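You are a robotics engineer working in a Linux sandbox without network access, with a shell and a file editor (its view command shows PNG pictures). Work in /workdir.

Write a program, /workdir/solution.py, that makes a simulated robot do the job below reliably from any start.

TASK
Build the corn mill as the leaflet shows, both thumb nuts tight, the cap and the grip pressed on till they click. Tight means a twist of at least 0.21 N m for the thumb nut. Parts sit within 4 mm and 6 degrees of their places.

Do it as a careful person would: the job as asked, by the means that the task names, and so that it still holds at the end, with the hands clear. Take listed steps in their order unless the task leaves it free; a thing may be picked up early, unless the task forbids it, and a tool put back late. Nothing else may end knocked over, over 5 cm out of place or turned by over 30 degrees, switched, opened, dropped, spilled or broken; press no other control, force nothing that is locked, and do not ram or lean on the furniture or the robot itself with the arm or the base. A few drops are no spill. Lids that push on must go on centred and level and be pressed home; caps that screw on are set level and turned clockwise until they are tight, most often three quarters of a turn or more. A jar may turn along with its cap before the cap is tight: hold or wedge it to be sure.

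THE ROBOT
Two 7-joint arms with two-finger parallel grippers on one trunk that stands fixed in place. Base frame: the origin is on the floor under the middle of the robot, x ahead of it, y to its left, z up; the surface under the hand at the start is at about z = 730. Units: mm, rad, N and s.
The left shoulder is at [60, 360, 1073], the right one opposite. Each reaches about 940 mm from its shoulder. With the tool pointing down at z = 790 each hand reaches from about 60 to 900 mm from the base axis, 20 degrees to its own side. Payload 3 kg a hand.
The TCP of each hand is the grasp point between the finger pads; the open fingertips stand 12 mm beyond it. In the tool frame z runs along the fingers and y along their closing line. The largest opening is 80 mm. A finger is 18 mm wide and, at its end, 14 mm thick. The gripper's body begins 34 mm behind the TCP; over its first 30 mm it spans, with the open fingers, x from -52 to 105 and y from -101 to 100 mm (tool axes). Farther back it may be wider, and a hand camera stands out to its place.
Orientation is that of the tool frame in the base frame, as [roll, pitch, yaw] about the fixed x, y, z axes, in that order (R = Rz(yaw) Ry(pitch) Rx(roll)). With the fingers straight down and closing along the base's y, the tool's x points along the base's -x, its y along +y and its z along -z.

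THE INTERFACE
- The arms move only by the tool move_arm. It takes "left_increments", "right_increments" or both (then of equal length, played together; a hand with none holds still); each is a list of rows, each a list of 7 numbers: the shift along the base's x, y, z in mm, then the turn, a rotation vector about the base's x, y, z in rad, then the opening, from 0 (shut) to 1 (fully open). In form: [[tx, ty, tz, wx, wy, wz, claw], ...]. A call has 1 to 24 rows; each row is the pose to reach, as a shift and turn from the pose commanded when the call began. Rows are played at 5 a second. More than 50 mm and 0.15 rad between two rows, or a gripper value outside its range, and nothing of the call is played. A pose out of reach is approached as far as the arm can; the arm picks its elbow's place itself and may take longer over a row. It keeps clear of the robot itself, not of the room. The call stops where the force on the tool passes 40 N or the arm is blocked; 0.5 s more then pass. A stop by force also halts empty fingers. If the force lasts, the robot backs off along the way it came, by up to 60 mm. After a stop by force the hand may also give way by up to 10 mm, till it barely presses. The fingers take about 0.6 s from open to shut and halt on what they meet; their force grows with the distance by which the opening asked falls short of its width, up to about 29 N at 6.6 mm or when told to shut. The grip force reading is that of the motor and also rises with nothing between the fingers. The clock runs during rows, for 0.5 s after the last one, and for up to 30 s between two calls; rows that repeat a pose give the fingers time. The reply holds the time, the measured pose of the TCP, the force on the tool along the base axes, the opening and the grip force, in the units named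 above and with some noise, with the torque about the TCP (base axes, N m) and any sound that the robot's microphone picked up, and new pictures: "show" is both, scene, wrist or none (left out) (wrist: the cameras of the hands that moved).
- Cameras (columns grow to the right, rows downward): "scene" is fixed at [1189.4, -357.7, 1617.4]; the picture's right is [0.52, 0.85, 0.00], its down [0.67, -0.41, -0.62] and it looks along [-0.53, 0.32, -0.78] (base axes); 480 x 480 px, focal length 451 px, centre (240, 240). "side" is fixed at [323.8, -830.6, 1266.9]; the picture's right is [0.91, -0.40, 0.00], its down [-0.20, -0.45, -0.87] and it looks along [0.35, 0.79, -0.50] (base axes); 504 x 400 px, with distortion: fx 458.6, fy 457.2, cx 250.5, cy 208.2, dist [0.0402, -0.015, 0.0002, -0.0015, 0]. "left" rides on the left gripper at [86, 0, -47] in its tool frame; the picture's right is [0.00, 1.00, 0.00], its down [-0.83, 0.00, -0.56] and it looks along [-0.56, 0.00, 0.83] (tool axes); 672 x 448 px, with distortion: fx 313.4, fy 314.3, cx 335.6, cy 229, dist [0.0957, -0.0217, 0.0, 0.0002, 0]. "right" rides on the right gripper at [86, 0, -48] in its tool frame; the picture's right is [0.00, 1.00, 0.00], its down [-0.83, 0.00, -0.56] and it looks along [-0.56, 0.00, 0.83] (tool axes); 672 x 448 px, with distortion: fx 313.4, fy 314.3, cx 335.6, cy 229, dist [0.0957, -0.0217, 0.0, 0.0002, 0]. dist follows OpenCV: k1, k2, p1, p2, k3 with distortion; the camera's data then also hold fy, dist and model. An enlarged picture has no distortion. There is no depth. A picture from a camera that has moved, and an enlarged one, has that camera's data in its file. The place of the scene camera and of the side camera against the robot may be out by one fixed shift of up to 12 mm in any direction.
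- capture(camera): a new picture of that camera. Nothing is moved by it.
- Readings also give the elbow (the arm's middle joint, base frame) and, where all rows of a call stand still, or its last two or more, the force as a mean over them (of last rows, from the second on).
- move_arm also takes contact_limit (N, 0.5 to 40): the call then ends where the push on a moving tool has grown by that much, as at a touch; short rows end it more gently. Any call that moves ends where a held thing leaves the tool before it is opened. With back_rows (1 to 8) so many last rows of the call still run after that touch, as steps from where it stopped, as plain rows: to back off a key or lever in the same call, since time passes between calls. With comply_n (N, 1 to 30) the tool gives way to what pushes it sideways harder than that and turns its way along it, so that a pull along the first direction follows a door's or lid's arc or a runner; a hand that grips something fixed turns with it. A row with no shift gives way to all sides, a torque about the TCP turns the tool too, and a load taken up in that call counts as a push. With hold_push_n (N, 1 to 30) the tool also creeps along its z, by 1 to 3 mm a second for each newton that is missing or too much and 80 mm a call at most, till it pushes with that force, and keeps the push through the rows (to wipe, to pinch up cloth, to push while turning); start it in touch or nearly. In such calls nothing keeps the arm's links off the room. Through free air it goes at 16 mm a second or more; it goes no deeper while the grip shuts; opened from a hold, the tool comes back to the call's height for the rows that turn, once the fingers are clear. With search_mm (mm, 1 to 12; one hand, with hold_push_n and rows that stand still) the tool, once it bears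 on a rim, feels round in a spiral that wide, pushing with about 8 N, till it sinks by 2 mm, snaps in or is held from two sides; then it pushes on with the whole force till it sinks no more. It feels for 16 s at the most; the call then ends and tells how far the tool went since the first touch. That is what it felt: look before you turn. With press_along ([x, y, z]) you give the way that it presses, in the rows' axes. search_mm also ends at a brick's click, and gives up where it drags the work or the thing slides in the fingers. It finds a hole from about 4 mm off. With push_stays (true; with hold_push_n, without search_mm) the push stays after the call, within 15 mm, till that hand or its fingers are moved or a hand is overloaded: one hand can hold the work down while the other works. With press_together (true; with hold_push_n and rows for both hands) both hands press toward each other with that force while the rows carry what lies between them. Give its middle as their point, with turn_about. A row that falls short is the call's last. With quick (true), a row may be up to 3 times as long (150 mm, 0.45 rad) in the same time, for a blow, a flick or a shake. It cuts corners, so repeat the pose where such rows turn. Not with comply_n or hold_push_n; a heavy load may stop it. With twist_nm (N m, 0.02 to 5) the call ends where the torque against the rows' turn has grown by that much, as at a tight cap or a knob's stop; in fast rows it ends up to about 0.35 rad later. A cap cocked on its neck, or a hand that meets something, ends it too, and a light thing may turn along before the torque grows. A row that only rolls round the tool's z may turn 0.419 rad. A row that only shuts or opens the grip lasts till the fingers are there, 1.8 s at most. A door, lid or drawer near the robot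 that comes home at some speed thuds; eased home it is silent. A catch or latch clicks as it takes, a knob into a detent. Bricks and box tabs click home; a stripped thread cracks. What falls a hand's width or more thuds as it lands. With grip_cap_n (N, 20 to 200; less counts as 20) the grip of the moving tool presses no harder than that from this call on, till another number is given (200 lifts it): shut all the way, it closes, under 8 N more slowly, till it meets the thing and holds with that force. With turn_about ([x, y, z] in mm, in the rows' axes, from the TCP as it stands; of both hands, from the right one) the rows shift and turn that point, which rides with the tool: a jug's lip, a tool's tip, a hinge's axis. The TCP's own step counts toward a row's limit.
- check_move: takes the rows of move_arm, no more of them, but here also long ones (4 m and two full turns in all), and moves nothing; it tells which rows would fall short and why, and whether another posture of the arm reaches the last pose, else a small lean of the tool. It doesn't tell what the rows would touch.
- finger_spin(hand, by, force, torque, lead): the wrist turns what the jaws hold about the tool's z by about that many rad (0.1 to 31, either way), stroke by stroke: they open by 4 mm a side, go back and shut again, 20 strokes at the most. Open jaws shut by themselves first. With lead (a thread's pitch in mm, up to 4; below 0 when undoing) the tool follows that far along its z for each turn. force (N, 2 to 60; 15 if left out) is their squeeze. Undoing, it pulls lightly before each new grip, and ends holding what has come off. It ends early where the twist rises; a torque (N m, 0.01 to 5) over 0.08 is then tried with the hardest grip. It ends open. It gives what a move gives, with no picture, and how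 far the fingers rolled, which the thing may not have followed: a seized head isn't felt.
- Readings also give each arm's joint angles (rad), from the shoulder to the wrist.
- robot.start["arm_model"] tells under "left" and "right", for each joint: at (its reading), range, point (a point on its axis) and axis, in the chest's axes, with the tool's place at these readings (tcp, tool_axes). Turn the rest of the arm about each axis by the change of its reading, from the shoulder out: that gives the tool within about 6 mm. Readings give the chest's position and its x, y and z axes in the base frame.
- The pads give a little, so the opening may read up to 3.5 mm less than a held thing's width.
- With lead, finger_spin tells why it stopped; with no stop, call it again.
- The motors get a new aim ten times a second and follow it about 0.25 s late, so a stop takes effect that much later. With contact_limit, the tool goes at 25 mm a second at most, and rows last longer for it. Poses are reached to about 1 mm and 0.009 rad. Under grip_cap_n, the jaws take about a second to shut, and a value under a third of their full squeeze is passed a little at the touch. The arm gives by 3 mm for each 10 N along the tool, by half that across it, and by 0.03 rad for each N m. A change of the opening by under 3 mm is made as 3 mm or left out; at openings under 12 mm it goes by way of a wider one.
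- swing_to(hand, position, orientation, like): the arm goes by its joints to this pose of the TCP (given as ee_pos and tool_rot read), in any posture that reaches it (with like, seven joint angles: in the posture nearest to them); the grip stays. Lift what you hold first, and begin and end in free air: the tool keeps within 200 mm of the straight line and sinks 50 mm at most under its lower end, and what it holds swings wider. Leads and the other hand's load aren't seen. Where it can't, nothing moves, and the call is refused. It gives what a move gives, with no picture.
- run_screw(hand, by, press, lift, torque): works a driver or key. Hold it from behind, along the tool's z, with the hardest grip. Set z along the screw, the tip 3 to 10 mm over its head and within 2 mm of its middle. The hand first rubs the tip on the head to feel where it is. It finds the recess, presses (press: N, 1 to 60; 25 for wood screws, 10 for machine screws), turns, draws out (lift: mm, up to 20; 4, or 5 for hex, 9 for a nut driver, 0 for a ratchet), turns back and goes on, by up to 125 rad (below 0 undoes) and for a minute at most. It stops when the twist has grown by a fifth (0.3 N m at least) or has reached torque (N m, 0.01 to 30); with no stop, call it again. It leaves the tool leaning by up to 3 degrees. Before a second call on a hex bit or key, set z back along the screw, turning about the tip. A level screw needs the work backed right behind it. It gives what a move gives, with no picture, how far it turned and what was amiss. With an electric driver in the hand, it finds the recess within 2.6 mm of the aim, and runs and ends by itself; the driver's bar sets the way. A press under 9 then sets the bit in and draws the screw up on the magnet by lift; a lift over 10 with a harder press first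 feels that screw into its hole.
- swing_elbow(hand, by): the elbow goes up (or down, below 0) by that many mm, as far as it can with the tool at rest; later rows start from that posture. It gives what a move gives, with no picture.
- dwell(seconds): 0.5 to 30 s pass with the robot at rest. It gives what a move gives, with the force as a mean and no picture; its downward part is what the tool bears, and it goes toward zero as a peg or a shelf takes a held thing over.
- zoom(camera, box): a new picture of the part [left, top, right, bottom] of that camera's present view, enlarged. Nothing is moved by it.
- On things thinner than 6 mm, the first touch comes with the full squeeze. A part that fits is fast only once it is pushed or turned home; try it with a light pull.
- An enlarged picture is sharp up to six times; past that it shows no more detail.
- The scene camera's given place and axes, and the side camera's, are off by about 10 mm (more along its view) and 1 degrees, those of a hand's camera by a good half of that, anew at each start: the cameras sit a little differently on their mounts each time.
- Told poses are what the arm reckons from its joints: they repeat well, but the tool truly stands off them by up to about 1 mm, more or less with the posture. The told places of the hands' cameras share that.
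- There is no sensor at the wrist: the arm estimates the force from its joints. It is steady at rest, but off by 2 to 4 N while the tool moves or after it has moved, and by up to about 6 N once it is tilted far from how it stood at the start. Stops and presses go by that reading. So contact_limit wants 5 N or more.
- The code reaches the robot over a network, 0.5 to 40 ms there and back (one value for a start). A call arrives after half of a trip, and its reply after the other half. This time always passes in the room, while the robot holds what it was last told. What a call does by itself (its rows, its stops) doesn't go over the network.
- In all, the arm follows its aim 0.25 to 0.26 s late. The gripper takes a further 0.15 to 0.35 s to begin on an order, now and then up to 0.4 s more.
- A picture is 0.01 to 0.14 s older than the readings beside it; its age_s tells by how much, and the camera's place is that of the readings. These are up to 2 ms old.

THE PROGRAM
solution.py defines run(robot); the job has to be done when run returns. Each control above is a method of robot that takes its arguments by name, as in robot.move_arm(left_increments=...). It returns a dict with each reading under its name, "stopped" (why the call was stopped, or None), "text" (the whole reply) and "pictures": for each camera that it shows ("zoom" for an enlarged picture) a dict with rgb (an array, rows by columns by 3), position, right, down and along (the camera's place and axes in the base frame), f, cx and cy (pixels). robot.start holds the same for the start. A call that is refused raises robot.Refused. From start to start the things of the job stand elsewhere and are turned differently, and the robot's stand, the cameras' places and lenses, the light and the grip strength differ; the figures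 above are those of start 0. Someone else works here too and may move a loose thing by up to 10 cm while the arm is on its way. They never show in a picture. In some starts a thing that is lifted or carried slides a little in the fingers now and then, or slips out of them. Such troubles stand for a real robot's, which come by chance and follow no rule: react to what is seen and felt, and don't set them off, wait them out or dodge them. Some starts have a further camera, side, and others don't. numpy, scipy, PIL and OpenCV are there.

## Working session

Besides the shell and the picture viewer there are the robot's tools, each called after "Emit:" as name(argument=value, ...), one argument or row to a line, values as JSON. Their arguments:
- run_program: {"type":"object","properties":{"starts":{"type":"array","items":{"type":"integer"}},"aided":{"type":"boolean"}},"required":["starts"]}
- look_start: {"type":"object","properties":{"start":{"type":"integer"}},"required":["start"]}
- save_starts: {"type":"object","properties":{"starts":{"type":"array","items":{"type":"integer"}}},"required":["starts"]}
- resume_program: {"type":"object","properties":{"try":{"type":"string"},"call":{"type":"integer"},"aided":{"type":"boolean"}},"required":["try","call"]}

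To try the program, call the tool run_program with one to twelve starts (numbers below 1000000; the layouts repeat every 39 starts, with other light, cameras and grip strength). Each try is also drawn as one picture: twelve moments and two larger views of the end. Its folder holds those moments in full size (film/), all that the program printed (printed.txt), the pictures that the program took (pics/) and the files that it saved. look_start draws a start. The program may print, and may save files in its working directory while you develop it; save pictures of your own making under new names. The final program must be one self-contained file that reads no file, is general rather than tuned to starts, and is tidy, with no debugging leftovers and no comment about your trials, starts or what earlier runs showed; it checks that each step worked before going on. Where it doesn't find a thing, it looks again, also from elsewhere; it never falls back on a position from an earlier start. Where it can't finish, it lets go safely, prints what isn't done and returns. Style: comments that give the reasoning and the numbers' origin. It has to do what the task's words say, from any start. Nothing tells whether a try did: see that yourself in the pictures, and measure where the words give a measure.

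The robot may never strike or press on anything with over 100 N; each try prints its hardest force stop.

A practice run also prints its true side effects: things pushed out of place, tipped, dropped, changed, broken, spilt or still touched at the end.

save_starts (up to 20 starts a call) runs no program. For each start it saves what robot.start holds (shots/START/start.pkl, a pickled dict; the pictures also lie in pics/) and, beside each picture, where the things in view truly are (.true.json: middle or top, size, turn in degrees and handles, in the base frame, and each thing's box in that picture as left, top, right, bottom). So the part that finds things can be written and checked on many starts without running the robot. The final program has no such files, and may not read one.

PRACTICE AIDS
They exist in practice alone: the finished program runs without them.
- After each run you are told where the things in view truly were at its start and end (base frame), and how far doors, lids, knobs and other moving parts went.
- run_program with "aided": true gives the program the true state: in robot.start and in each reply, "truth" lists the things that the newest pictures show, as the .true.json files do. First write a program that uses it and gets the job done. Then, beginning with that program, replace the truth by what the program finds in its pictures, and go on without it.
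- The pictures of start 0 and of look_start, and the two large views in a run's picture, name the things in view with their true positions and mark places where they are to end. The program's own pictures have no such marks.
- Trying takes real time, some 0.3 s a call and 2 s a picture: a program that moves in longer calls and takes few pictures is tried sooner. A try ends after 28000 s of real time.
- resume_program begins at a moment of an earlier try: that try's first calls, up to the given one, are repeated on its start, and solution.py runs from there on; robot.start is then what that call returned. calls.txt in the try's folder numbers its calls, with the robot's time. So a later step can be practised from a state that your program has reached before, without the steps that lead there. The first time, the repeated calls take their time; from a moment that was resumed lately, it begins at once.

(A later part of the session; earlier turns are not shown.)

```bash
cd /workdir && wc -l src/*.py && cat src/i_build.py
```

```text
    95 src/a_head.py
   161 src/b_shapes.py
    62 src/c_parts.py
   153 src/d_view.py
   146 src/e_fit.py
   197 src/f_arm.py
   271 src/g_world.py
   226 src/h_plan.py
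   698 src/i_build.py
  2009 total
# ----------------------------------------------------------------------------------------------
# Getting about and looking
# ----------------------------------------------------------------------------------------------

# Coloured and large things first: what is found is then left out of the search for the rest.
SEARCH_ORDER = ("bridge", "bed", "runner", "crank", "bush", "nut1", "nut2", "grip", "cap", "pan", "hopper", "shaft")
# The left hand's poses for a survey (x, y, z, yaw, forward pitch); the right hand's mirror them.
SURVEY = [(560, 330, 1090, 0.0, 0.3), (620, 300, 1070, 0.15, 0.0), (560, 170, 1060, 0.8, 0.15),
          (600, 330, 1050, -0.9, 0.1), (600, 60, 1080, 0.0, 0.35), (560, 90, 1050, -0.15, -0.25)]
# From one survey to the next the poses are shifted by these, to see past whatever hid a part.
SURVEY_SHIFTS = [(0, 0, 0), (70, -40, -20), (-90, -20, -10)]


class Observer:
    """Moves the hands about in free air and keeps the world up to date."""

    def __init__(self, robot):
        self.robot = robot
        self.arms = [Arm(robot, "left"), Arm(robot, "right")]
        self.world = World()
        self.planner = Planner(self.world, self.arms)
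        self.shifts = itertools.cycle(SURVEY_SHIFTS)

    def go(self, arm, *goals, **options):
        stopped = arm.move(*goals, **options)
        if stopped:
            raise Trouble(stopped)

    def settle(self, arm, T):
        """Corrects the pose if it is off by more than the half millimetre by which the joints stick."""
        for _ in range(2):
            if np.linalg.norm((arm.p - T[:3, 3]) * (1, 1, 0.5)) > 0.8 or np.linalg.norm(arm.T[:3, 2] - T[:3, 2]) > 0.009:
                self.go(arm, T, rest=1)
        if np.linalg.norm(arm.p - T[:3, 3]) > 3:
            raise Trouble(f"the {arm.side} hand does not get to its place")

    def follow(self, arm, *goals):
        """Goes through the goals, halting to mend the posture before the elbow strays or the arm nears the wall."""
        def strays(q):
            near = self.world.board is None or self.planner.link_gaps(arm, q, arm.held).min() < 15
            return arm.elbow_offset(q) > (30 if near else 70)

        poses = arm.path(*goals)
        while poses:
            count = next((k for k, q in enumerate(arm.postures(poses)) if k > 1 and strays(q)), len(poses))
            self.go(arm, *poses[:count], rest=int(count == len(poses)))
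            poses = poses[count:]
            if poses:
                arm.straighten()

    def park(self, arm):
        home = shifted(arm.home, (0, -arm.sign * 90 * bool(arm.held), 0))  # the pan stands out 160 mm to the side
        if np.linalg.norm(arm.p - home[:3, 3]) > 20:
            self.follow(arm, *(self.planner.route(arm, home) if self.world.board is not None else [home]))
            if abs(arm.q[2]) > 0.25:
                arm.straighten()

    def travel(self, arm, goal):
        """Takes a hand to a pose by a free way, with the other one parked, and lets it come to rest."""
        for other in self.arms:
            if other is not arm:
                self.park(other)
        self.follow(arm, *self.planner.route(arm, goal))

    def pictures(self, arm, shift):
        """One hand's pictures of its half of the work place."""
        for each in self.arms:
            self.park(each)
        views, middle = [arm.capture()], sum(each.home[1, 3] for each in self.arms) / 2
        for *place, yaw, pitch in SURVEY:
            axes = rot_z(arm.sign * yaw) @ rot((0, pitch, 0)) @ DOWN
            self.follow(arm, arm.within_reach(pose(np.add(place, shift) * (1, arm.sign, 1) + (0, middle, 0), axes)))
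            views.append(arm.capture())
        return views

    def first_look(self, shift):
        """Calibrates both cameras roughly and finds the base, the board and the leaflet. Returns the pictures."""
        world, views, places = self.world, [], []
        for arm in self.arms:
            arm.mount = np.eye(4)
            own = self.pictures(arm, shift)
            arm.mount, features = calibrate(own)
            arm.white = white_of(own)
            for view in own:
                view.set_mount(arm.mount)
                view.white = arm.white
            views += own
            places.append(features)
        leaflet = fit_leaflet(np.vstack(places))
        world.fixtures = [leaflet] if leaflet else []
        if leaflet and world.find("base", views) > 0.4:
            world.poses["base"] = pose(np.r_[world.poses["base"][:2, 3], BOARD_Z], rot_z(heading(world.poses["base"])))
            world.find_board(views)
            for arm in self.arms:  # as far out of the other arm's way as the wall allows
                arm.home[1, 3] = world.board[1, 3] + arm.sign * 400
        return views

    def survey(self, wanted, in_mill=()):
        """Looks over the whole work place, from new places each time, till the wanted parts are found."""
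        world = self.world
        loose = [name for name in SEARCH_ORDER if name not in world.built + [arm.held for arm in self.arms]]
        for shift in itertools.islice(self.shifts, len(SURVEY_SHIFTS)):
            if world.board is None:
                views = self.first_look(shift)
                if world.board is None:
                    continue
            else:
                views = [view for arm in self.arms if not arm.held for view in self.pictures(arm, shift)]
                world.follow_mill(views)
            for name in loose:
                if name in world.poses:
                    world.confirm(name, views)
            for name in loose:
                if name not in world.poses:
                    world.find(name, views, in_mill if name in wanted else ())
            if all(name in world.poses for name in wanted if name in loose):
                return

    def calibrate_on_base(self, arm):
        """Corrects the camera's mount with the base as its target, seen from four sides."""
        world, views = self.world, []
        over = world.poses["base"][:3, 3] + UP * (STUD_TOP + 50)
        for turn in (0.9, -0.3, -1.5, -2.7):
            self.travel(arm, pose(over, tool_axes(arm.azimuth(over) + arm.sign * turn)))
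            views.append(arm.capture())
        T, seen = best_fit(SHAPES["base"], [world.poses["base"]], views, world.things("base"), reach=4.0,
                           spread=(5, 5, 0.01, 1e-4, 1e-4, 0.1), remount=True)
        if seen < 0.6:
            raise Trouble("the base is not where it was")
        world.poses["base"], arm.mount = T, views[0].mount

    def find_front(self):
        """Turns the base's pose so that -y is its lettered side, the one that faces the reader in the leaflet."""
        world, arm = self.world, self.arms[1]
        base = world.poses["base"] @ pose(R=rot_z(np.pi * (world.poses["base"][0, 1] < 0)))
        self.travel(arm, base @ pose((0, -170, 150), rot_z(np.pi / 2) @ rot((0, 0.2, 0)) @ DOWN))
        x, z = np.meshgrid(np.arange(-112, 112, 0.5), np.arange(6.0, 13.0))
        side = apply(base, np.stack([x, 0 * x - 60, z], -1))
        view = arm.zoom(side.reshape(-1, 3), 5.0)
        shade = np.log(sample(view.smooth, view.project(side))[..., 0] + 10)
        pattern = abs(shade - cv2.GaussianBlur(shade, (25, 1), 6))
        shown = visible(view, side.reshape(-1, 3), world.things("base")).reshape(x.shape)
        # The letters fill the middle 120 mm of that side; the rest of it is plain.
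        letters, plain = (pattern[shown & where] for where in (abs(x) < 55, abs(x) > 68))
        away = min(len(letters), len(plain)) > 100 and np.median(letters) < 2 * np.median(plain)
        world.poses["base"] = base @ pose(R=rot_z(np.pi * away))

    def look_at(self, arm, shape, starts, hiding, margin=8.0, **options):
        """Fits a shape, expected at one of the starts, to an enlarged picture: its pose and the quality."""
        view = arm.zoom(np.vstack([apply(T, shape.hull) for T in starts]), margin)
        return best_fit(shape, starts, [view], hiding, **options)

    def hiding(self, arm, *but, tool=None):
        """What may hide a thing from an arm's camera, the part in its fingers included."""
        held = [(shape_of(arm.held), (arm.T if tool is None else tool) @ arm.hold)] if arm.held else []
        return self.world.things(arm.held, *but) + held

    def is_seen(self, arm, name):
        """Tells whether the camera sees a part where it was."""
        T = self.world.poses[name]
        return self.look_at(arm, shape_of(name), [T], self.hiding(arm, name), spread=(1, 1, 0.5, 0.01, 0.01, 0.01))[1] > 0.6

    def look_at_loose(self, arm, name):
        """Measures a loose part from close by, whichever way it lies."""
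        world, shape, T = self.world, shape_of(name), self.world.poses[name]
        view, others = arm.zoom(apply(T, shape.hull), 15.0), world.things(name)

        def refit(start, tipping=(0.1, 0.1)):
            return best_fit(shape, [start], [view], others, reach=5.0, spread=(4, 4, 2, *tipping, 0.1), axes=start[:3, :3])

        found = refit(T)
        if found[1] < GOOD:
            again = world.lie(name, [view], GOOD, apply(T, shape.middle), bearing(name, T), world.level(name))
            found = again if again[1] > found[1] + 0.04 else found
        T, seen = found
        if seen < SEEN:
            world.absent.append((name, world.poses.pop(name)[:3, 3]))
            raise Trouble(f"the {name} is not where it was")
        if name == "bridge" and abs(T[2, 1]) < 0.26:  # it cannot lie slightly rolled, but may look so
            T, _ = refit(T @ turned(np.eye(4), rot((-np.arcsin(T[2, 1]), 0, 0)), shape.middle), (1e-3, 0.1))
        elif 4 < tilt(T) < 15 and name != "shaft":  # a slight tilt has to fit better than none
            level, as_level = refit(tipped_to(name, T, 0), (1e-3, 1e-3))
            T = level if as_level > seen - 0.02 else T
        if is_reversed(name, T, view):
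            T, _ = refit(T @ turned(np.eye(4), rot((np.pi, 0, 0)), shape.middle))
        world.poses[name] = world.grounded(name, T, view.eye)

    def inspect(self, name):
        """Measures a part with an upright hand, from where one of its ends shows best. Returns the arm."""
        shape, T, best = shape_of(name), self.world.poses[name], (-np.inf, None, None)
        middle = apply(T, shape.middle)
        for arm, turn in itertools.product(self.arms, np.arange(-2.5, 2.6, 0.5)):
            axes = tool_axes(arm.middle_yaw(middle) + turn)
            P = self.planner.clear(arm, pose(middle + axes @ (50, 0, -90), axes))  # the camera looks down at 45 degrees
            q = arm.solve(P)
            if q is not None and min(self.planner.room(arm, P), self.planner.link_gaps(arm, q).min()) > 10:
                lens = arm.lens_at(P)
                merit = (share_shown(lens, shape, T, self.world.things(name)) + abs(unit(lens.eye - middle) @ T[:3, 2])
                         - 0.03 * abs(wrap(yaw_and_lean(axes)[0] - arm.azimuth(middle))) + arm.sign * middle[1] / 2000)
                best = max(best, (merit, arm, P), key=lambda entry: entry[0])
        _, arm, P = best
        if arm:
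            arm.opening = 60.0
            self.travel(arm, P)
            self.look_at_loose(arm, name)
        return arm

    def look_in_hand(self, arm):
        """Measures how the part sits in the fingers. It may have slid down or swung about the closing
        line; the many-sided walls also turn as the pads close on them."""
        name, axes = arm.held, arm.T[:3, :3]
        T, pinch = arm.T @ arm.hold, apply(arm.T, (0, 0, 6))
        twists = np.arange(-4, 5) * {"pan": 0.035, "hopper": 0.035, "crank": 0.07, "bridge": 0.08}.get(name, 0)
        about = T[:3, 0 if name == "bridge" else 2]
        changes = sorted(set(itertools.product((0, 4, 8), (0, -0.12, 0.12, -0.24, 0.24), twists)),
                         key=lambda change: np.abs(change) @ (0.02, 1, 0.5))
        starts = [shifted(turned(T, rot(swing * axes[:, 1]) @ rot(twist * about), pinch), -drop * UP)
                  for drop, swing, twist in changes]
        view = arm.zoom(apply(T, shape_of(name).hull), 12.0)
        T, seen = best_fit(shape_of(name), starts, [view], [], spread=(2, 1.5, 3, 0.04, 0.1, 0.08), axes=axes,
                           pivot=apply(inv(T), pinch))
        if seen < SEEN:
            raise Trouble(f"the {name} is not seen in the fingers")
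        arm.hold = inv(arm.T) @ T


# ----------------------------------------------------------------------------------------------
# Building the mill
# ----------------------------------------------------------------------------------------------

# The leaflet's steps. For each part: what takes it, and the heights of its foot over the foot of
# the base where it first meets that, where the fingers let go of it, and where it is home.
# The bridge is let go early, since the shaft would meet the palm; the nuts stop on their threads,
# the cap and the grip on their catches.
Step = collections.namedtuple("Step", "onto first free home")
STEPS = {"pan": Step("peg", 40, 19, 19), "bed": Step("peg", 52, 40, 40), "runner": Step("bed", 82, 62, 62),
         "hopper": Step("runner", 104, 84, 84), "shaft": Step("bed", 82, 52, 52), "bridge": Step("posts", 162, 147, 140),
         "nut1": Step("post", 162, 157, 150), "nut2": Step("post", 162, 157, 150), "bush": Step("shaft", 193, 141, 141),
         "crank": Step("shaft", 193, 160, 160), "cap": Step("shaft", 193, 184, 183), "grip": Step("crank", 200, 176, 170)}
# How far each of those may be from where it was last seen (mm, rad), about its foot.
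PLAY = {"shaft": (0.5, 0.5, 0.3, 0.02, 0.02, 1e-4), "crank": (1, 1, 0.5, 0.02, 0.02, 0.1), "posts": (1, 1, 0.3, 1e-4, 1e-4, 0.005)}
PITCH = 1.25  # of the studs' thread, M8
TWISTS = (0.32, 0.27, 0.25)  # N m, try by try: well over the 0.21 asked for, if the fingers can hold that
SEATED = 0.3  # N m: a free nut turns with next to no twist, but the reading wanders by 0.1 to 0.2
TOUCH = 7.0  # N: well over the 2 to 4 N by which the force reading wanders
TRIES = 8


def report(trouble):
    print(f"{type(trouble).__name__}: {trouble}")


class Builder(Observer):
    def __init__(self, robot):
        super().__init__(robot)
        self.last_plan = None
        self.doubts = []  # what was done but could not be confirmed

    def seat(self, name, height=None):
        """The pose that a part has in the mill, at home or at another height."""
        x, y, turn = {"nut1": (-STUD_X, 0, 0), "nut2": (STUD_X, 0, 0), "crank": (0, 0, -np.pi / 2),
                      "grip": (0, -PIN_X, 0)}.get(name, (0, 0, 0))
        return self.world.poses["base"] @ pose((x, y, height or STEPS[name].home), rot_z(turn))

    def goal(self, name):
        return self.seat(name, STEPS[name].free)

    def height(self, T):
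        return T[2, 3] - self.world.poses["base"][2, 3]
< truncated lines 281-408 >
... from the side cannot tell how far off a thing is
            tool = arm.upright(tool)
        # The bridge hides both posts unless it is turned across them.
        for x, y, turn in itertools.product((0, -25, -50), (0, -45, 45), (-0.6, 0.6) if onto == "posts" else (0,)):
            P = shifted(turned(tool, rot_z(turn), tool[:3, 3]), tool[:3, :3] @ (x, y, 0) * (1, 1, 0))
            P = self.planner.clear(arm, P)
            merit = share_shown(arm.lens_at(P), shape, T, self.hiding(arm, onto, "base", tool=P))
            merit *= 1 - np.linalg.norm(P[:3, 3] - tool[:3, 3]) / 350
            if merit > best[0] and arm.solve(P) is not None:
                best = (merit, P)
        return best[1]

    def look_at_mill(self, arm):
        """Measures the base, then the receiver. Returns the pose in which the held part meets it."""
        world, name = self.world, arm.held
        onto = STEPS[name].onto
        T, base_seen = self.look_at(arm, SHAPES["base"], [world.poses["base"]], self.hiding(arm, "base"),
                                    spread=(1.5, 1.5, 0.5, 1e-4, 1e-4, 0.01))
        if base_seen > SEEN:
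            world.move_mill(T)
        shape, expected = self.receiver(name)
        T, seen = self.look_at(arm, shape, [expected], self.hiding(arm, onto, "base"), pivot=np.zeros(3),
                               spread=PLAY.get(onto, (1, 1, 0.3, 1e-3, 1e-3, 1e-4)))
        if seen < SEEN:  # little shows of some receivers; then it has to do that the rest of the mill is in place
            if base_seen < 0.6 and not any(self.is_seen(arm, part) for part in world.built[:-4:-1]):
                raise Trouble("the mill is not where it was")
            T = expected
        if onto in world.poses:
            world.poses[onto] = T
        entry = self.seat(name, STEPS[name].first)
        entry[:2, 3] = apply(T, (PIN_X * (onto == "crank"), 0, entry[2, 3] - T[2, 3]))[:2]
        if name == "bridge":
            entry[:3, :3] = T[:3, :3]
        return entry

    def lower(self, arm, entry):
        """Brings the held part over its entry and lets it down till it touches."""
        name, step, lean = arm.held, STEPS[arm.held], leaning(arm.T)
        self.travel(arm, shifted(entry, 18 * UP) @ inv(arm.hold))
        if abs(leaning(arm.T) - lean) > 0.3:  # its weight now pulls another way
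            self.look_in_hand(arm)
        entry = nearest_spin(name, entry, arm.T @ arm.hold)
        tool = entry @ inv(arm.hold)
        self.go(arm, shifted(tool, 8 * UP), rest=1)
        self.settle(arm, shifted(tool, 8 * UP))
        way = [shifted(tool, (step.free - step.first - 3 * (name != "bridge")) * UP)]
        if name == "bush":  # the shaft leans till the bush takes it along to the middle of the bridge
            across = (self.world.poses["bridge"] - entry)[:3, 3] * (1, 1, 0)
            way = [shifted(tool, -12 * UP), shifted(tool, across - 30 * UP), shifted(way[0], across)]
        arm.move(*way, contact_limit=TOUCH)

    def is_down(self, arm):
        """Tells whether the held part is as deep as it should be; it may have slid in the fingers."""
        def short():
            return self.height(arm.T @ arm.hold) - STEPS[arm.held].free

        if abs(short()) > 2:
            self.look_in_hand(arm)
        return short() < 2

    def feel_in(self, arm):
        """Feels for the way in from where the held part stands on a rim."""
        name, start = arm.held, arm.T
        if name not in BY_THE_WALL:
            arm.play([start] * 3, hold_push_n=10, search_mm=3, press_along=[0, 0, -1])
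            return
        # Under a lasting push these would tip out of the fingers, so they are tried at points round about.
        depth = self.height(start @ arm.hold) - STEPS[name].free
        for turn in np.pi * np.array([0, 1, 0.5, 1.5]):
            tool = shifted(start, rot_z(turn) @ (1.5, 0, 0))
            self.go(arm, shifted(arm.T, 6 * UP), shifted(tool, 5 * UP), rest=1)
            arm.move(shifted(tool, -(depth + 3) * UP), contact_limit=TOUCH)
            if start[2, 3] - arm.p[2] > 4:
                return

    def insert(self, arm, plan):
        name = arm.held
        axes = (plan.place @ plan.grasp.T)[:3, :3]

        def as_planned(T):
            """The same pose of the part, spun so that the tool stands as the plan has it."""
            return nearest_spin(name, T, pose(R=axes) @ arm.hold)

        for tries in range(3):
            self.travel(arm, self.lookout(arm, as_planned(self.seat(name, STEPS[name].first + 15)) @ inv(arm.hold)))
            self.look_in_hand(arm)
            self.lower(arm, as_planned(self.look_at_mill(arm)))
            if self.is_down(arm):
                return
            if tries:  # a second look has not helped
                self.feel_in(arm)
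                if self.is_down(arm):
                    return
        raise Trouble(f"the {name} does not go on")

    def measure_in_mill(self, arm, name):
        """Measures a part that was let go in the mill, at whatever height it has stuck. Returns its height."""
        world, step = self.world, STEPS[name]
        T = pose(world.poses[name][:3, 3], rot_z(heading(world.poses[name])))
        expected = min(self.height(T), step.free) if name != "bridge" else step.home
        heights = sorted(np.arange(step.home, step.first + 1, 3.0), key=lambda height: abs(height - expected))
        starts = [shifted(T, UP * (height - self.height(T))) for height in heights]
        T, seen = self.look_at(arm, shape_of(name), starts, world.things(name), spread=(2, 2, 3, 0.015, 0.015, 0.05))
        if seen < SEEN:
            raise Trouble(f"the {name} is not seen in its place")
        world.poses[name] = T
        return self.height(T)

    def come_over(self, arm, name, height, turning=False):
        """Brings the upright tool down on a part's axis, till the TCP is so high over its foot. The elbow
        swings as the wrist turns; so for turning, both start from their middle."""
        point = apply(self.world.poses[name], (0, 0, height))
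        tool = arm.upright(pose(point, tool_axes(arm.middle_yaw(point)) if turning else arm.T[:3, :3]))
        self.follow(arm, raised(tool, max(arm.p[2], tool[2, 3] + 30)))
        if turning and arm.elbow_offset(arm.q) > 15:
            arm.straighten()
        self.go(arm, shifted(tool, 25 * UP), rest=1)
        return arm.move(tool, contact_limit=TOUCH, rest=1)

    def run_down(self, arm, name):
        """Turns a nut down with long strokes of the wrist, till the twist rises as it meets the bridge."""
        step, stroke, wide = STEPS[name], 4.5, PINCH["nut"][0] + 8  # the last joint's range is 5.7 rad
        to_go = (min(self.height(self.world.poses[name]), step.free) - step.home) / PITCH * 2 * np.pi
        end = arm.middle_yaw(arm.p) - stroke / 2
        turn = max(arm.wrist_yaw(yaw_and_lean(arm.T[:3, :3])[0], arm.p) - end, 0)
        # The height is known to half a turn only, so the strokes may go on for that much longer.
        while not arm.roll(-turn, 0, twist_nm=SEATED) and to_go - turn > -np.pi:
            if arm.roll(stroke, wide, np.clip(to_go, 0, turn) * PITCH / (2 * np.pi)):
                raise Trouble(f"the open hand met something as it turned round the {name}")
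            to_go, turn = to_go - turn, stroke
        arm.set_opening(wide)

    def tighten(self, arm, name):
        torques = list(TWISTS)
        for _ in range(6):
            arm.opening = PINCH["nut"][0] + SPARE
            if self.come_over(arm, name, 16, turning=True):
                raise Trouble(f"the hand met something on its way to the {name}")
            self.run_down(arm, name)
            if self.measure_in_mill(arm, name) < STEPS[name].home + 1.5:
                reply = arm.read(self.robot.finger_spin(hand=arm.side, by=2, force=60, torque=torques.pop(0), lead=PITCH))
                arm.opening = arm.gap
                if "torque asked for" in reply["text"]:
                    return
            if not torques:
                break
        raise Trouble(f"the {name} does not get tight")

    def press(self, arm, name):
        """Presses the cap or the grip with the shut fingertips till it clicks. A push fit takes up to 24 N."""
        for force in (26, 30, 30):
            arm.set_opening(0)
            self.come_over(arm, name, shape_of(name).hull[:, 2].max() + 8)
            arm.play([arm.T] * 8, hold_push_n=force)
            self.go(arm, shifted(arm.T, 30 * UP), step=15.0)
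            arm.set_opening(45)
            home = self.measure_in_mill(arm, name) < STEPS[name].home + 1.5
            if home and any(each.clicks for each in self.arms):
                return
        if not home:
            raise Trouble(f"the {name} does not go home")
        self.doubts.append(f"the {name} is down, but no click was heard")

    def look_over(self, arm, name):
        """Measures a part in the mill from right above it. Returns where it is in the base's frame."""
        arm.opening = PINCH[kind(name)][0] + SPARE
        point = apply(self.world.poses[name], (0, 0, 80))
        self.travel(arm, arm.upright(pose(point, arm.T[:3, :3])))
        self.measure_in_mill(arm, name)
        return apply(inv(self.world.poses["base"]), self.world.poses[name][:3, 3])

    def take_over(self, arm, name):
        """The arm to screw or press a part home with: the other one, if this one would be stretched there."""
        over = pose(apply(self.world.poses[name], (0, 0, 110)), DOWN)
        other = min(self.arms, key=lambda each: np.linalg.norm(each.shoulder - over[:3, 3]))
        if other is arm or np.allclose(arm.within_reach(over), over):
            return arm
        self.look_over(other, name)  # each camera has its own small error
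        return other

    def nudge(self, arm, name, change):
        """Pinches a part in the mill, gently moves it by a change of its pose, and lets go."""
        self.come_over(arm, name, PINCH[name][3] + 12)
        arm.set_opening(0)
        arm.move(change @ arm.T, contact_limit=10, rest=1)
        arm.set_opening(arm.gap + SPARE)
        self.world.poses[name] = change @ self.world.poses[name]

    def true_up(self, arm):
        """Pressing on the grip leans the shaft by its play and may turn the crank; this undoes both."""
        base = self.world.poses["base"]
        x, y, _ = self.look_over(arm, "cap")
        self.nudge(arm, "cap", pose(base[:3, :3] @ (-x, 1 - y, 0)))  # a millimetre too far, as it springs back
        # The crank droops by its own play, which moves the grip by 2 of the 4 mm allowed; 0.035 rad is 2 more.
        for allowed in (0.02, 0.025, 0.035, 0.035):
            x, y, _ = self.look_over(arm, "grip")
            turn = np.arctan2(-x, -y)
            if abs(turn) < allowed:
                return
            self.nudge(arm, "grip", turned(np.eye(4), rot_z(turn), base[:3, 3]))
        raise Trouble("the crank does not stay square to the bridge")

    def is_on(self, name):
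        """Tells whether a part stands on its place and needs at most to be screwed or pressed home."""
        T, step = self.world.poses.get(name), STEPS[name]
        if T is None or tilt(T) > 6 or not -4 < self.height(T) - step.home < 2.5 + (name != "bridge") * 1.3 * (step.free - step.home):
            return False
        axis = apply(self.world.poses["crank"], (PIN_X, 0, 0)) if name == "grip" else self.seat(name)[:3, 3]
        return np.linalg.norm((T[:3, 3] - axis)[:2]) < 4

    def build_in(self, name):
        arm = self.inspect(name) if self.is_on(name) else None
        if not (arm and self.is_on(name)):
            plan = self.fetch(name)
            arm = plan.arm
            self.insert(arm, plan)
            self.release(arm)
            self.measure_in_mill(arm, name)
            if not self.is_on(name):
                raise Trouble(f"the {name} is not on its place")
        if kind(name) == "nut":
            self.tighten(self.take_over(arm, name), name)
        elif name in ("cap", "grip"):
            arm = self.take_over(arm, name)
            self.press(arm, name)
        if name == "grip":
            self.true_up(self.take_over(arm, "cap"))
        self.world.built.append(name)
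        for each in self.arms:
            each.clicks = 0

    # The whole job

    def prepare(self):
        world = self.world
        world.board, world.poses = None, {}
        self.survey(STEPS)
        if world.board is None:
            raise Trouble("the base is not found")
        if "shaft" in world.poses:
            world.fixtures.append((SOCKET, world.poses["shaft"]))
        for arm in self.arms:
            self.calibrate_on_base(arm)
        self.find_front()

    def withdraw(self):
        """Frees both hands of whatever they touch, and parks them, the lower one first."""
        for arm in sorted(self.arms, key=lambda arm: arm.p[2]):
            if not arm.held:
                arm.set_opening(max(arm.opening, arm.gap + SPARE * (arm.squeeze > 5)))
            self.park(arm)

    def put_back(self):
        for arm in self.arms:
            if arm.held:
                self.set_down(arm, self.last_plan.pick)

    def take_stock(self, name):
        """After a trouble: finds out where everything is now, and empties the fingers."""
        plan, step = self.last_plan, STEPS[name]
        if plan:
            self.planner.shunned += [(plan.arm, T @ plan.grasp.T) for T in (plan.pick, plan.place)]
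        self.survey([name], [self.seat(name, height) for height in np.arange(step.home, step.first + 8, 8.0)])
        self.put_back()

    def attempt(self, step, *name):
        """Carries out a step, and begins it again after any trouble."""
        for tries in range(1, TRIES + 1):
            try:
                if tries > 1:
                    self.withdraw()
                    for part in name:
                        self.take_stock(part)
                return step(*name)
            except Exception as trouble:  # a refused call or a fit that breaks down is met like any other trouble
                report(trouble)
        raise Trouble(f"given up after {TRIES} tries")

    def build(self):
        self.attempt(self.prepare)
        for step in (self.make_reachable, self.build_in):
            for name in STEPS:
                self.attempt(step, name)

    def finish(self):
        """Leaves the hands empty and clear of everything, as far as that can be done, and reports."""
        for action in (self.withdraw, self.put_back, self.withdraw):
            try:
                action()
            except Exception as trouble:
                report(trouble)
        missing = [name for name in STEPS if name not in self.world.built]
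        print("Not done: " + ", ".join(missing) if missing else "The corn mill is built.", *self.doubts, sep="\n")


def run(robot):
    builder = Builder(robot)
    try:
        builder.build()
    except Trouble as trouble:
        report(trouble)
    builder.finish()
```

```bash
cd /workdir && cat z_debug.py && cat ed.py && cat build.sh lg.sh
```

```text
# ---- development only ----
import pickle, time, os, sys, traceback
np.set_printoptions(suppress=True, precision=2, linewidth=200)
DBG = dict(n=0, t0=time.time(), calls=0, fits=[], last=None)
MOVES = open('moves.log', 'w')
LOG = open('log.txt', 'w')
def P(*a): print('[%3d %3.0fs]' % (DBG['calls'], time.time() - DBG['t0']), *a, flush=True, file=LOG)
def dstr(A, B, mid=(0, 0, 0)):
    return 'd=%s r=%s' % (apply(B, mid) - apply(A, mid), np.degrees(rotvec(B[:3, :3] @ A[:3, :3].T)).round(1))
class Rob:
    def __init__(s, r): s.r = r; s.start = r.start; s.Refused = r.Refused
    def __getattr__(s, k):
        f = getattr(s.r, k)
        def g(**kw):
            if time.time() - DBG['t0'] > DBG.get('limit', 4800) or DBG['calls'] > 1300: raise KeyboardInterrupt
            rep = f(**kw); DBG['calls'] += 1; DBG['last'] = rep
            o = {a: b for a, b in kw.items() if 'increments' not in a and a not in ('position', 'orientation', 'like')}
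            if k not in ('capture', 'zoom'):
                side = kw.get('hand') or ('left' if 'left_increments' in kw else 'right')
                extra = [l for l in rep['text'].split('\n') if not l.startswith(('left_', 'right_', 'time', 'chest', 'left joints', 'right joints')) and l.strip()]
                rows = kw.get(side + '_increments', [[9] * 7])
                MOVES.write('%d %s %s rows %d last %s | p %s rot %s q %s elbow %s F %s gap %s t %s\n' % (DBG['calls'], k, side[0], len(rows), np.array(rows[-1]), rep[side + '_ee_pos'], rep[side + '_tool_rot'], rep[side + '_joint angles'], rep[side + '_elbow'], rep[side + '_ft_force'], rep[side + '_finger_gap'], rep['time'])); MOVES.flush()
                if o or extra or rep["stopped"]:
                    P('   ', k, side[0], o, 'p', np.array(rep[side + '_ee_pos']), 'F', rep[side + '_ft_force'], 'M', rep[side + '_torque'], 'gap', rep[side + '_finger_gap'], ' | '.join(extra).replace('the force on the tool changed by as much as was asked; the commanded pose now lies on the row\'s line, as far along as the tool got', 'TOUCH')[:420])
            return rep
        return g
def slim(v):
    d = {k: x for k, x in v.__dict__.items() if k not in ('free', 'smooth', 'tensor')}
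    d['rgb'] = cv2.imencode('.jpg', d['rgb'], [1, 97])[1]; return d
_best = best_fit
def best_fit(shape, starts, views, others, *a, **k):
    t = time.time(); R, q = _best(shape, starts, views, others, *a, **k)
    who = sys._getframe(1).f_code.co_name
    if who not in ('lie', 'confirm') or who == 'lie' and len(views) == 1:
        names = {id(s): n for n, s in SHAPES.items()}; name = names.get(id(shape), '?'); who = sys._getframe(2).f_code.co_name if who == 'look_at' else who
        DBG['n'] += 1; v = views[-1]; T = starts[0]
        P('  fit', DBG['n'], who, name, 'at', R[:3, 3].round(1), 'tilt %.1f' % tilt(R), dstr(T, R), 'q %.2f' % q, '%.1fs' % (time.time() - t) if time.time() - t > 1 else '')
        im = (255 * (v.rgb[..., ::-1] / 255.) ** .7).astype(np.uint8).copy()
        for u in model_edges(v, shape, R, others)[1]: cv2.circle(im, tuple((u * 8).astype(int).tolist()), 10, (255, 0, 255), -1, cv2.LINE_AA, 3)
        im = im[::-1, ::-1].copy(); cv2.putText(im, '%d %s %s %.2f' % (DBG['n'], who, name, q), (5, 28), 0, 1, (0, 255, 255), 2)
        cv2.imwrite('fit_%03d.jpg' % DBG['n'], im)
        DBG['fits'].append(dict(n=DBG['n'], who=who, name=name, starts=starts, T0=T, T=R, views=[slim(v) for v in views], a=a, k=k, others=[(names[id(s)], X) for s, X in others if id(s) in names]))
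    return R, q
def traced(cls, name, show=None):
    f = getattr(cls, name)
    def g(s, *a, **k):
        t = time.time()
        try: r = f(s, *a, **k)
        except Trouble as e:
            P('TROUBLE in', name, e); raise
        if show: P(name, show(s, r, *a), '%.1fs' % (time.time() - t))
        return r
    setattr(cls, name, g)
def showplan(r):
    if r is None: return 'NONE'
    o = lambda T: '%s yaw %.0f lean %.0f' % (T[:3, 3].round(), np.degrees(yaw_and_lean(T[:3, :3])[0]), np.degrees(np.linalg.norm(yaw_and_lean(T[:3, :3])[1])))
    return '%s %s cost %.2f pick %s place %s' % (r.name, r.arm.side, r.cost, o(r.pick @ r.grasp.T), o(r.place @ r.grasp.T))
traced(Planner, 'plan', lambda s, r, name, *a: name + ' ' + showplan(r))
traced(Builder, 'plan_room', lambda s, r, name: name + ' ' + showplan(r))
traced(Observer, 'inspect', lambda s, r, name: '%s %s t%.0f' % (name, r and r.side, tilt(s.world.poses[name])))
traced(World, 'follow_mill', lambda s, r, *a: 'q %.2f %s' % (r, s.poses['base'][:3, 3]))
traced(World, 'find', lambda s, r, name, *a: '%s q%.2f %s' % (name, r, '%s t%.0f' % (apply(s.poses[name], shape_of(name).middle).round(), tilt(s.poses[name])) if name in s.poses else 'NONE'))
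traced(Observer, 'calibrate_on_base', lambda s, r, arm: '%s %s' % (arm.mount[:3, 3], np.degrees(rotvec(arm.mount[:3, :3]))))
traced(Observer, 'first_look', lambda s, r, *a: ' '.join('%s %s' % (arm.mount[:3, 3], np.degrees(rotvec(arm.mount[:3, :3]))) for arm in s.arms))
traced(Observer, 'look_in_hand', lambda s, r, arm: 'hold %s %s' % (arm.hold[:3, 3], arm.hold[:3, 2].round(3)))
traced(Observer, 'find_front', lambda s, r: 'heading %.1f' % np.degrees(heading(s.world.poses['base'])))
traced(Builder, 'look_over', lambda s, r, arm, name: '%s %s' % (name, r))
traced(Builder, 'lower', lambda s, r, arm, e: 'foot h %.1f off %s' % (s.height(arm.T @ arm.hold), (arm.T @ arm.hold - e)[:2, 3]))
traced(Builder, 'measure_in_mill', lambda s, r, arm, name: '%s h %.1f (home %s)' % (name, r, STEPS[name].home))
_pictures = Observer.pictures
def pictures(s, arm, shift):
    vs = _pictures(s, arm, shift); DBG.setdefault('survey', []).append((DBG['calls'], arm.side, vs)); return vs
Observer.pictures = pictures
_pick = Builder.pick
def save_state(s, name):
    st = dict(poses=s.world.poses, board=s.world.board, fixtures=[((f.solids[0].low, f.solids[0].high) if f is not SOCKET else None, T) for f, T in s.world.fixtures],
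              built=s.world.built, arms=[dict(mount=x.mount, white=x.white, opening=x.opening, held=x.held, hold=x.hold, held_width=x.held_width, home=x.home) for x in s.arms], start={k: v for k, v in s.robot.start.items() if k != 'pictures'},
              pictures={k: s.robot.start['pictures'][k] for k in ('left', 'right')}, calls=DBG['calls'], extra={})
    pickle.dump(st, open('state_%03d_%s.pkl' % (DBG['calls'], name), 'wb'))
def pick(s, plan):
    P('==== pick', showplan(plan)); save_state(s, plan.name)
    return _pick(s, plan)
_stock = Builder.take_stock
def take_stock(s, name):
    P('==== take_stock', name); save_state(s, 'stock_' + name)
    return _stock(s, name)
Builder.take_stock = take_stock
Builder.pick = pick
def restore(robot, path):
    st = pickle.load(open(path, 'rb')); robot.start = dict(st['start'], pictures=st['pictures']); B = Builder(robot); DBG['calls'] = st['calls']
    if 'leaflet' in st: st['fixtures'] = [(st['leaflet'][:2], st['leaflet'][2])]; st['built'] = ['base'] + st['built']
    B.world.poses, B.world.board, B.world.built = st['poses'], st['board'], st['built']; B.__dict__.update(st['extra'])
    B.world.fixtures = [(Shape(Box('paper', *zip(*f))) if f else SOCKET, T) for f, T in st['fixtures']]
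    rep = robot.dwell(seconds=0.5)
    for x, d in zip(B.arms, st['arms']): x.__dict__.update(d); x.read(rep)
    return B
def report(t):
    P(type(t).__name__ + ':', t); print(DBG['calls'], str(t)[:70])
    if not isinstance(t, Trouble): P(''.join(traceback.format_exception(t)[-4:]))
_run = run
def run(robot):
    DBG['t0'] = time.time(); robot = Rob(robot)
    try: main(robot)
    except KeyboardInterrupt: print('TIME LIMIT')
    except Exception: traceback.print_exc(file=sys.stdout)
    finally:
        pickle.dump(DBG['fits'], open('fits.pkl', 'wb')); pickle.dump([(c, sd, [slim(v) for v in vs]) for c, sd, vs in DBG.get('survey', [])], open('survey.pkl', 'wb')); P('end', time.strftime('%H:%M:%S'))
def main(robot): _run(robot)
def sub(f,a,b,n=1):
    f=f if '/' in f or f.endswith('.py') else __import__('glob').glob('src/%s_*.py'%f)[0]
    s=open(f).read(); assert s.count(a)>=1,(f,a); open(f,'w').write(s.replace(a,b,n))
def between(f,a,b,new):
    f=f if '/' in f or f.endswith('.py') else __import__('glob').glob('src/%s_*.py'%f)[0]
    s=open(f).read(); i=s.index(a); j=s.index(b,i+1) if b else len(s); open(f,'w').write(s[:i]+new+s[j:])
#!/bin/bash
# usage: build.sh [extra.py]  -> solution.py
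cat src/[a-z]_*.py "$@" > solution.py && python3 -m py_compile solution.py && wc -l solution.py
#!/bin/bash
# lg.sh RUN [from] [to] : condensed log
grep -v -E "^\[.*\]     (move_arm . \{'contact_limit': (10|25)\} p .* gap [0-9.]+ $|dwell)" $(ls runs/$1/log.txt runs/$1/printed.txt 2>/dev/null | head -1) | grep -v -E "^\[.*\] (look_in_hand hold|measure_in_mill)" | sed -E 's/ +/ /g; s/\[ /[/g; s/ M \[[^]]*\]//; s/ [0-9.]+s$//' | cut -c1-${W:-190} | sed -n "${2:-1},${3:-400}p"
```

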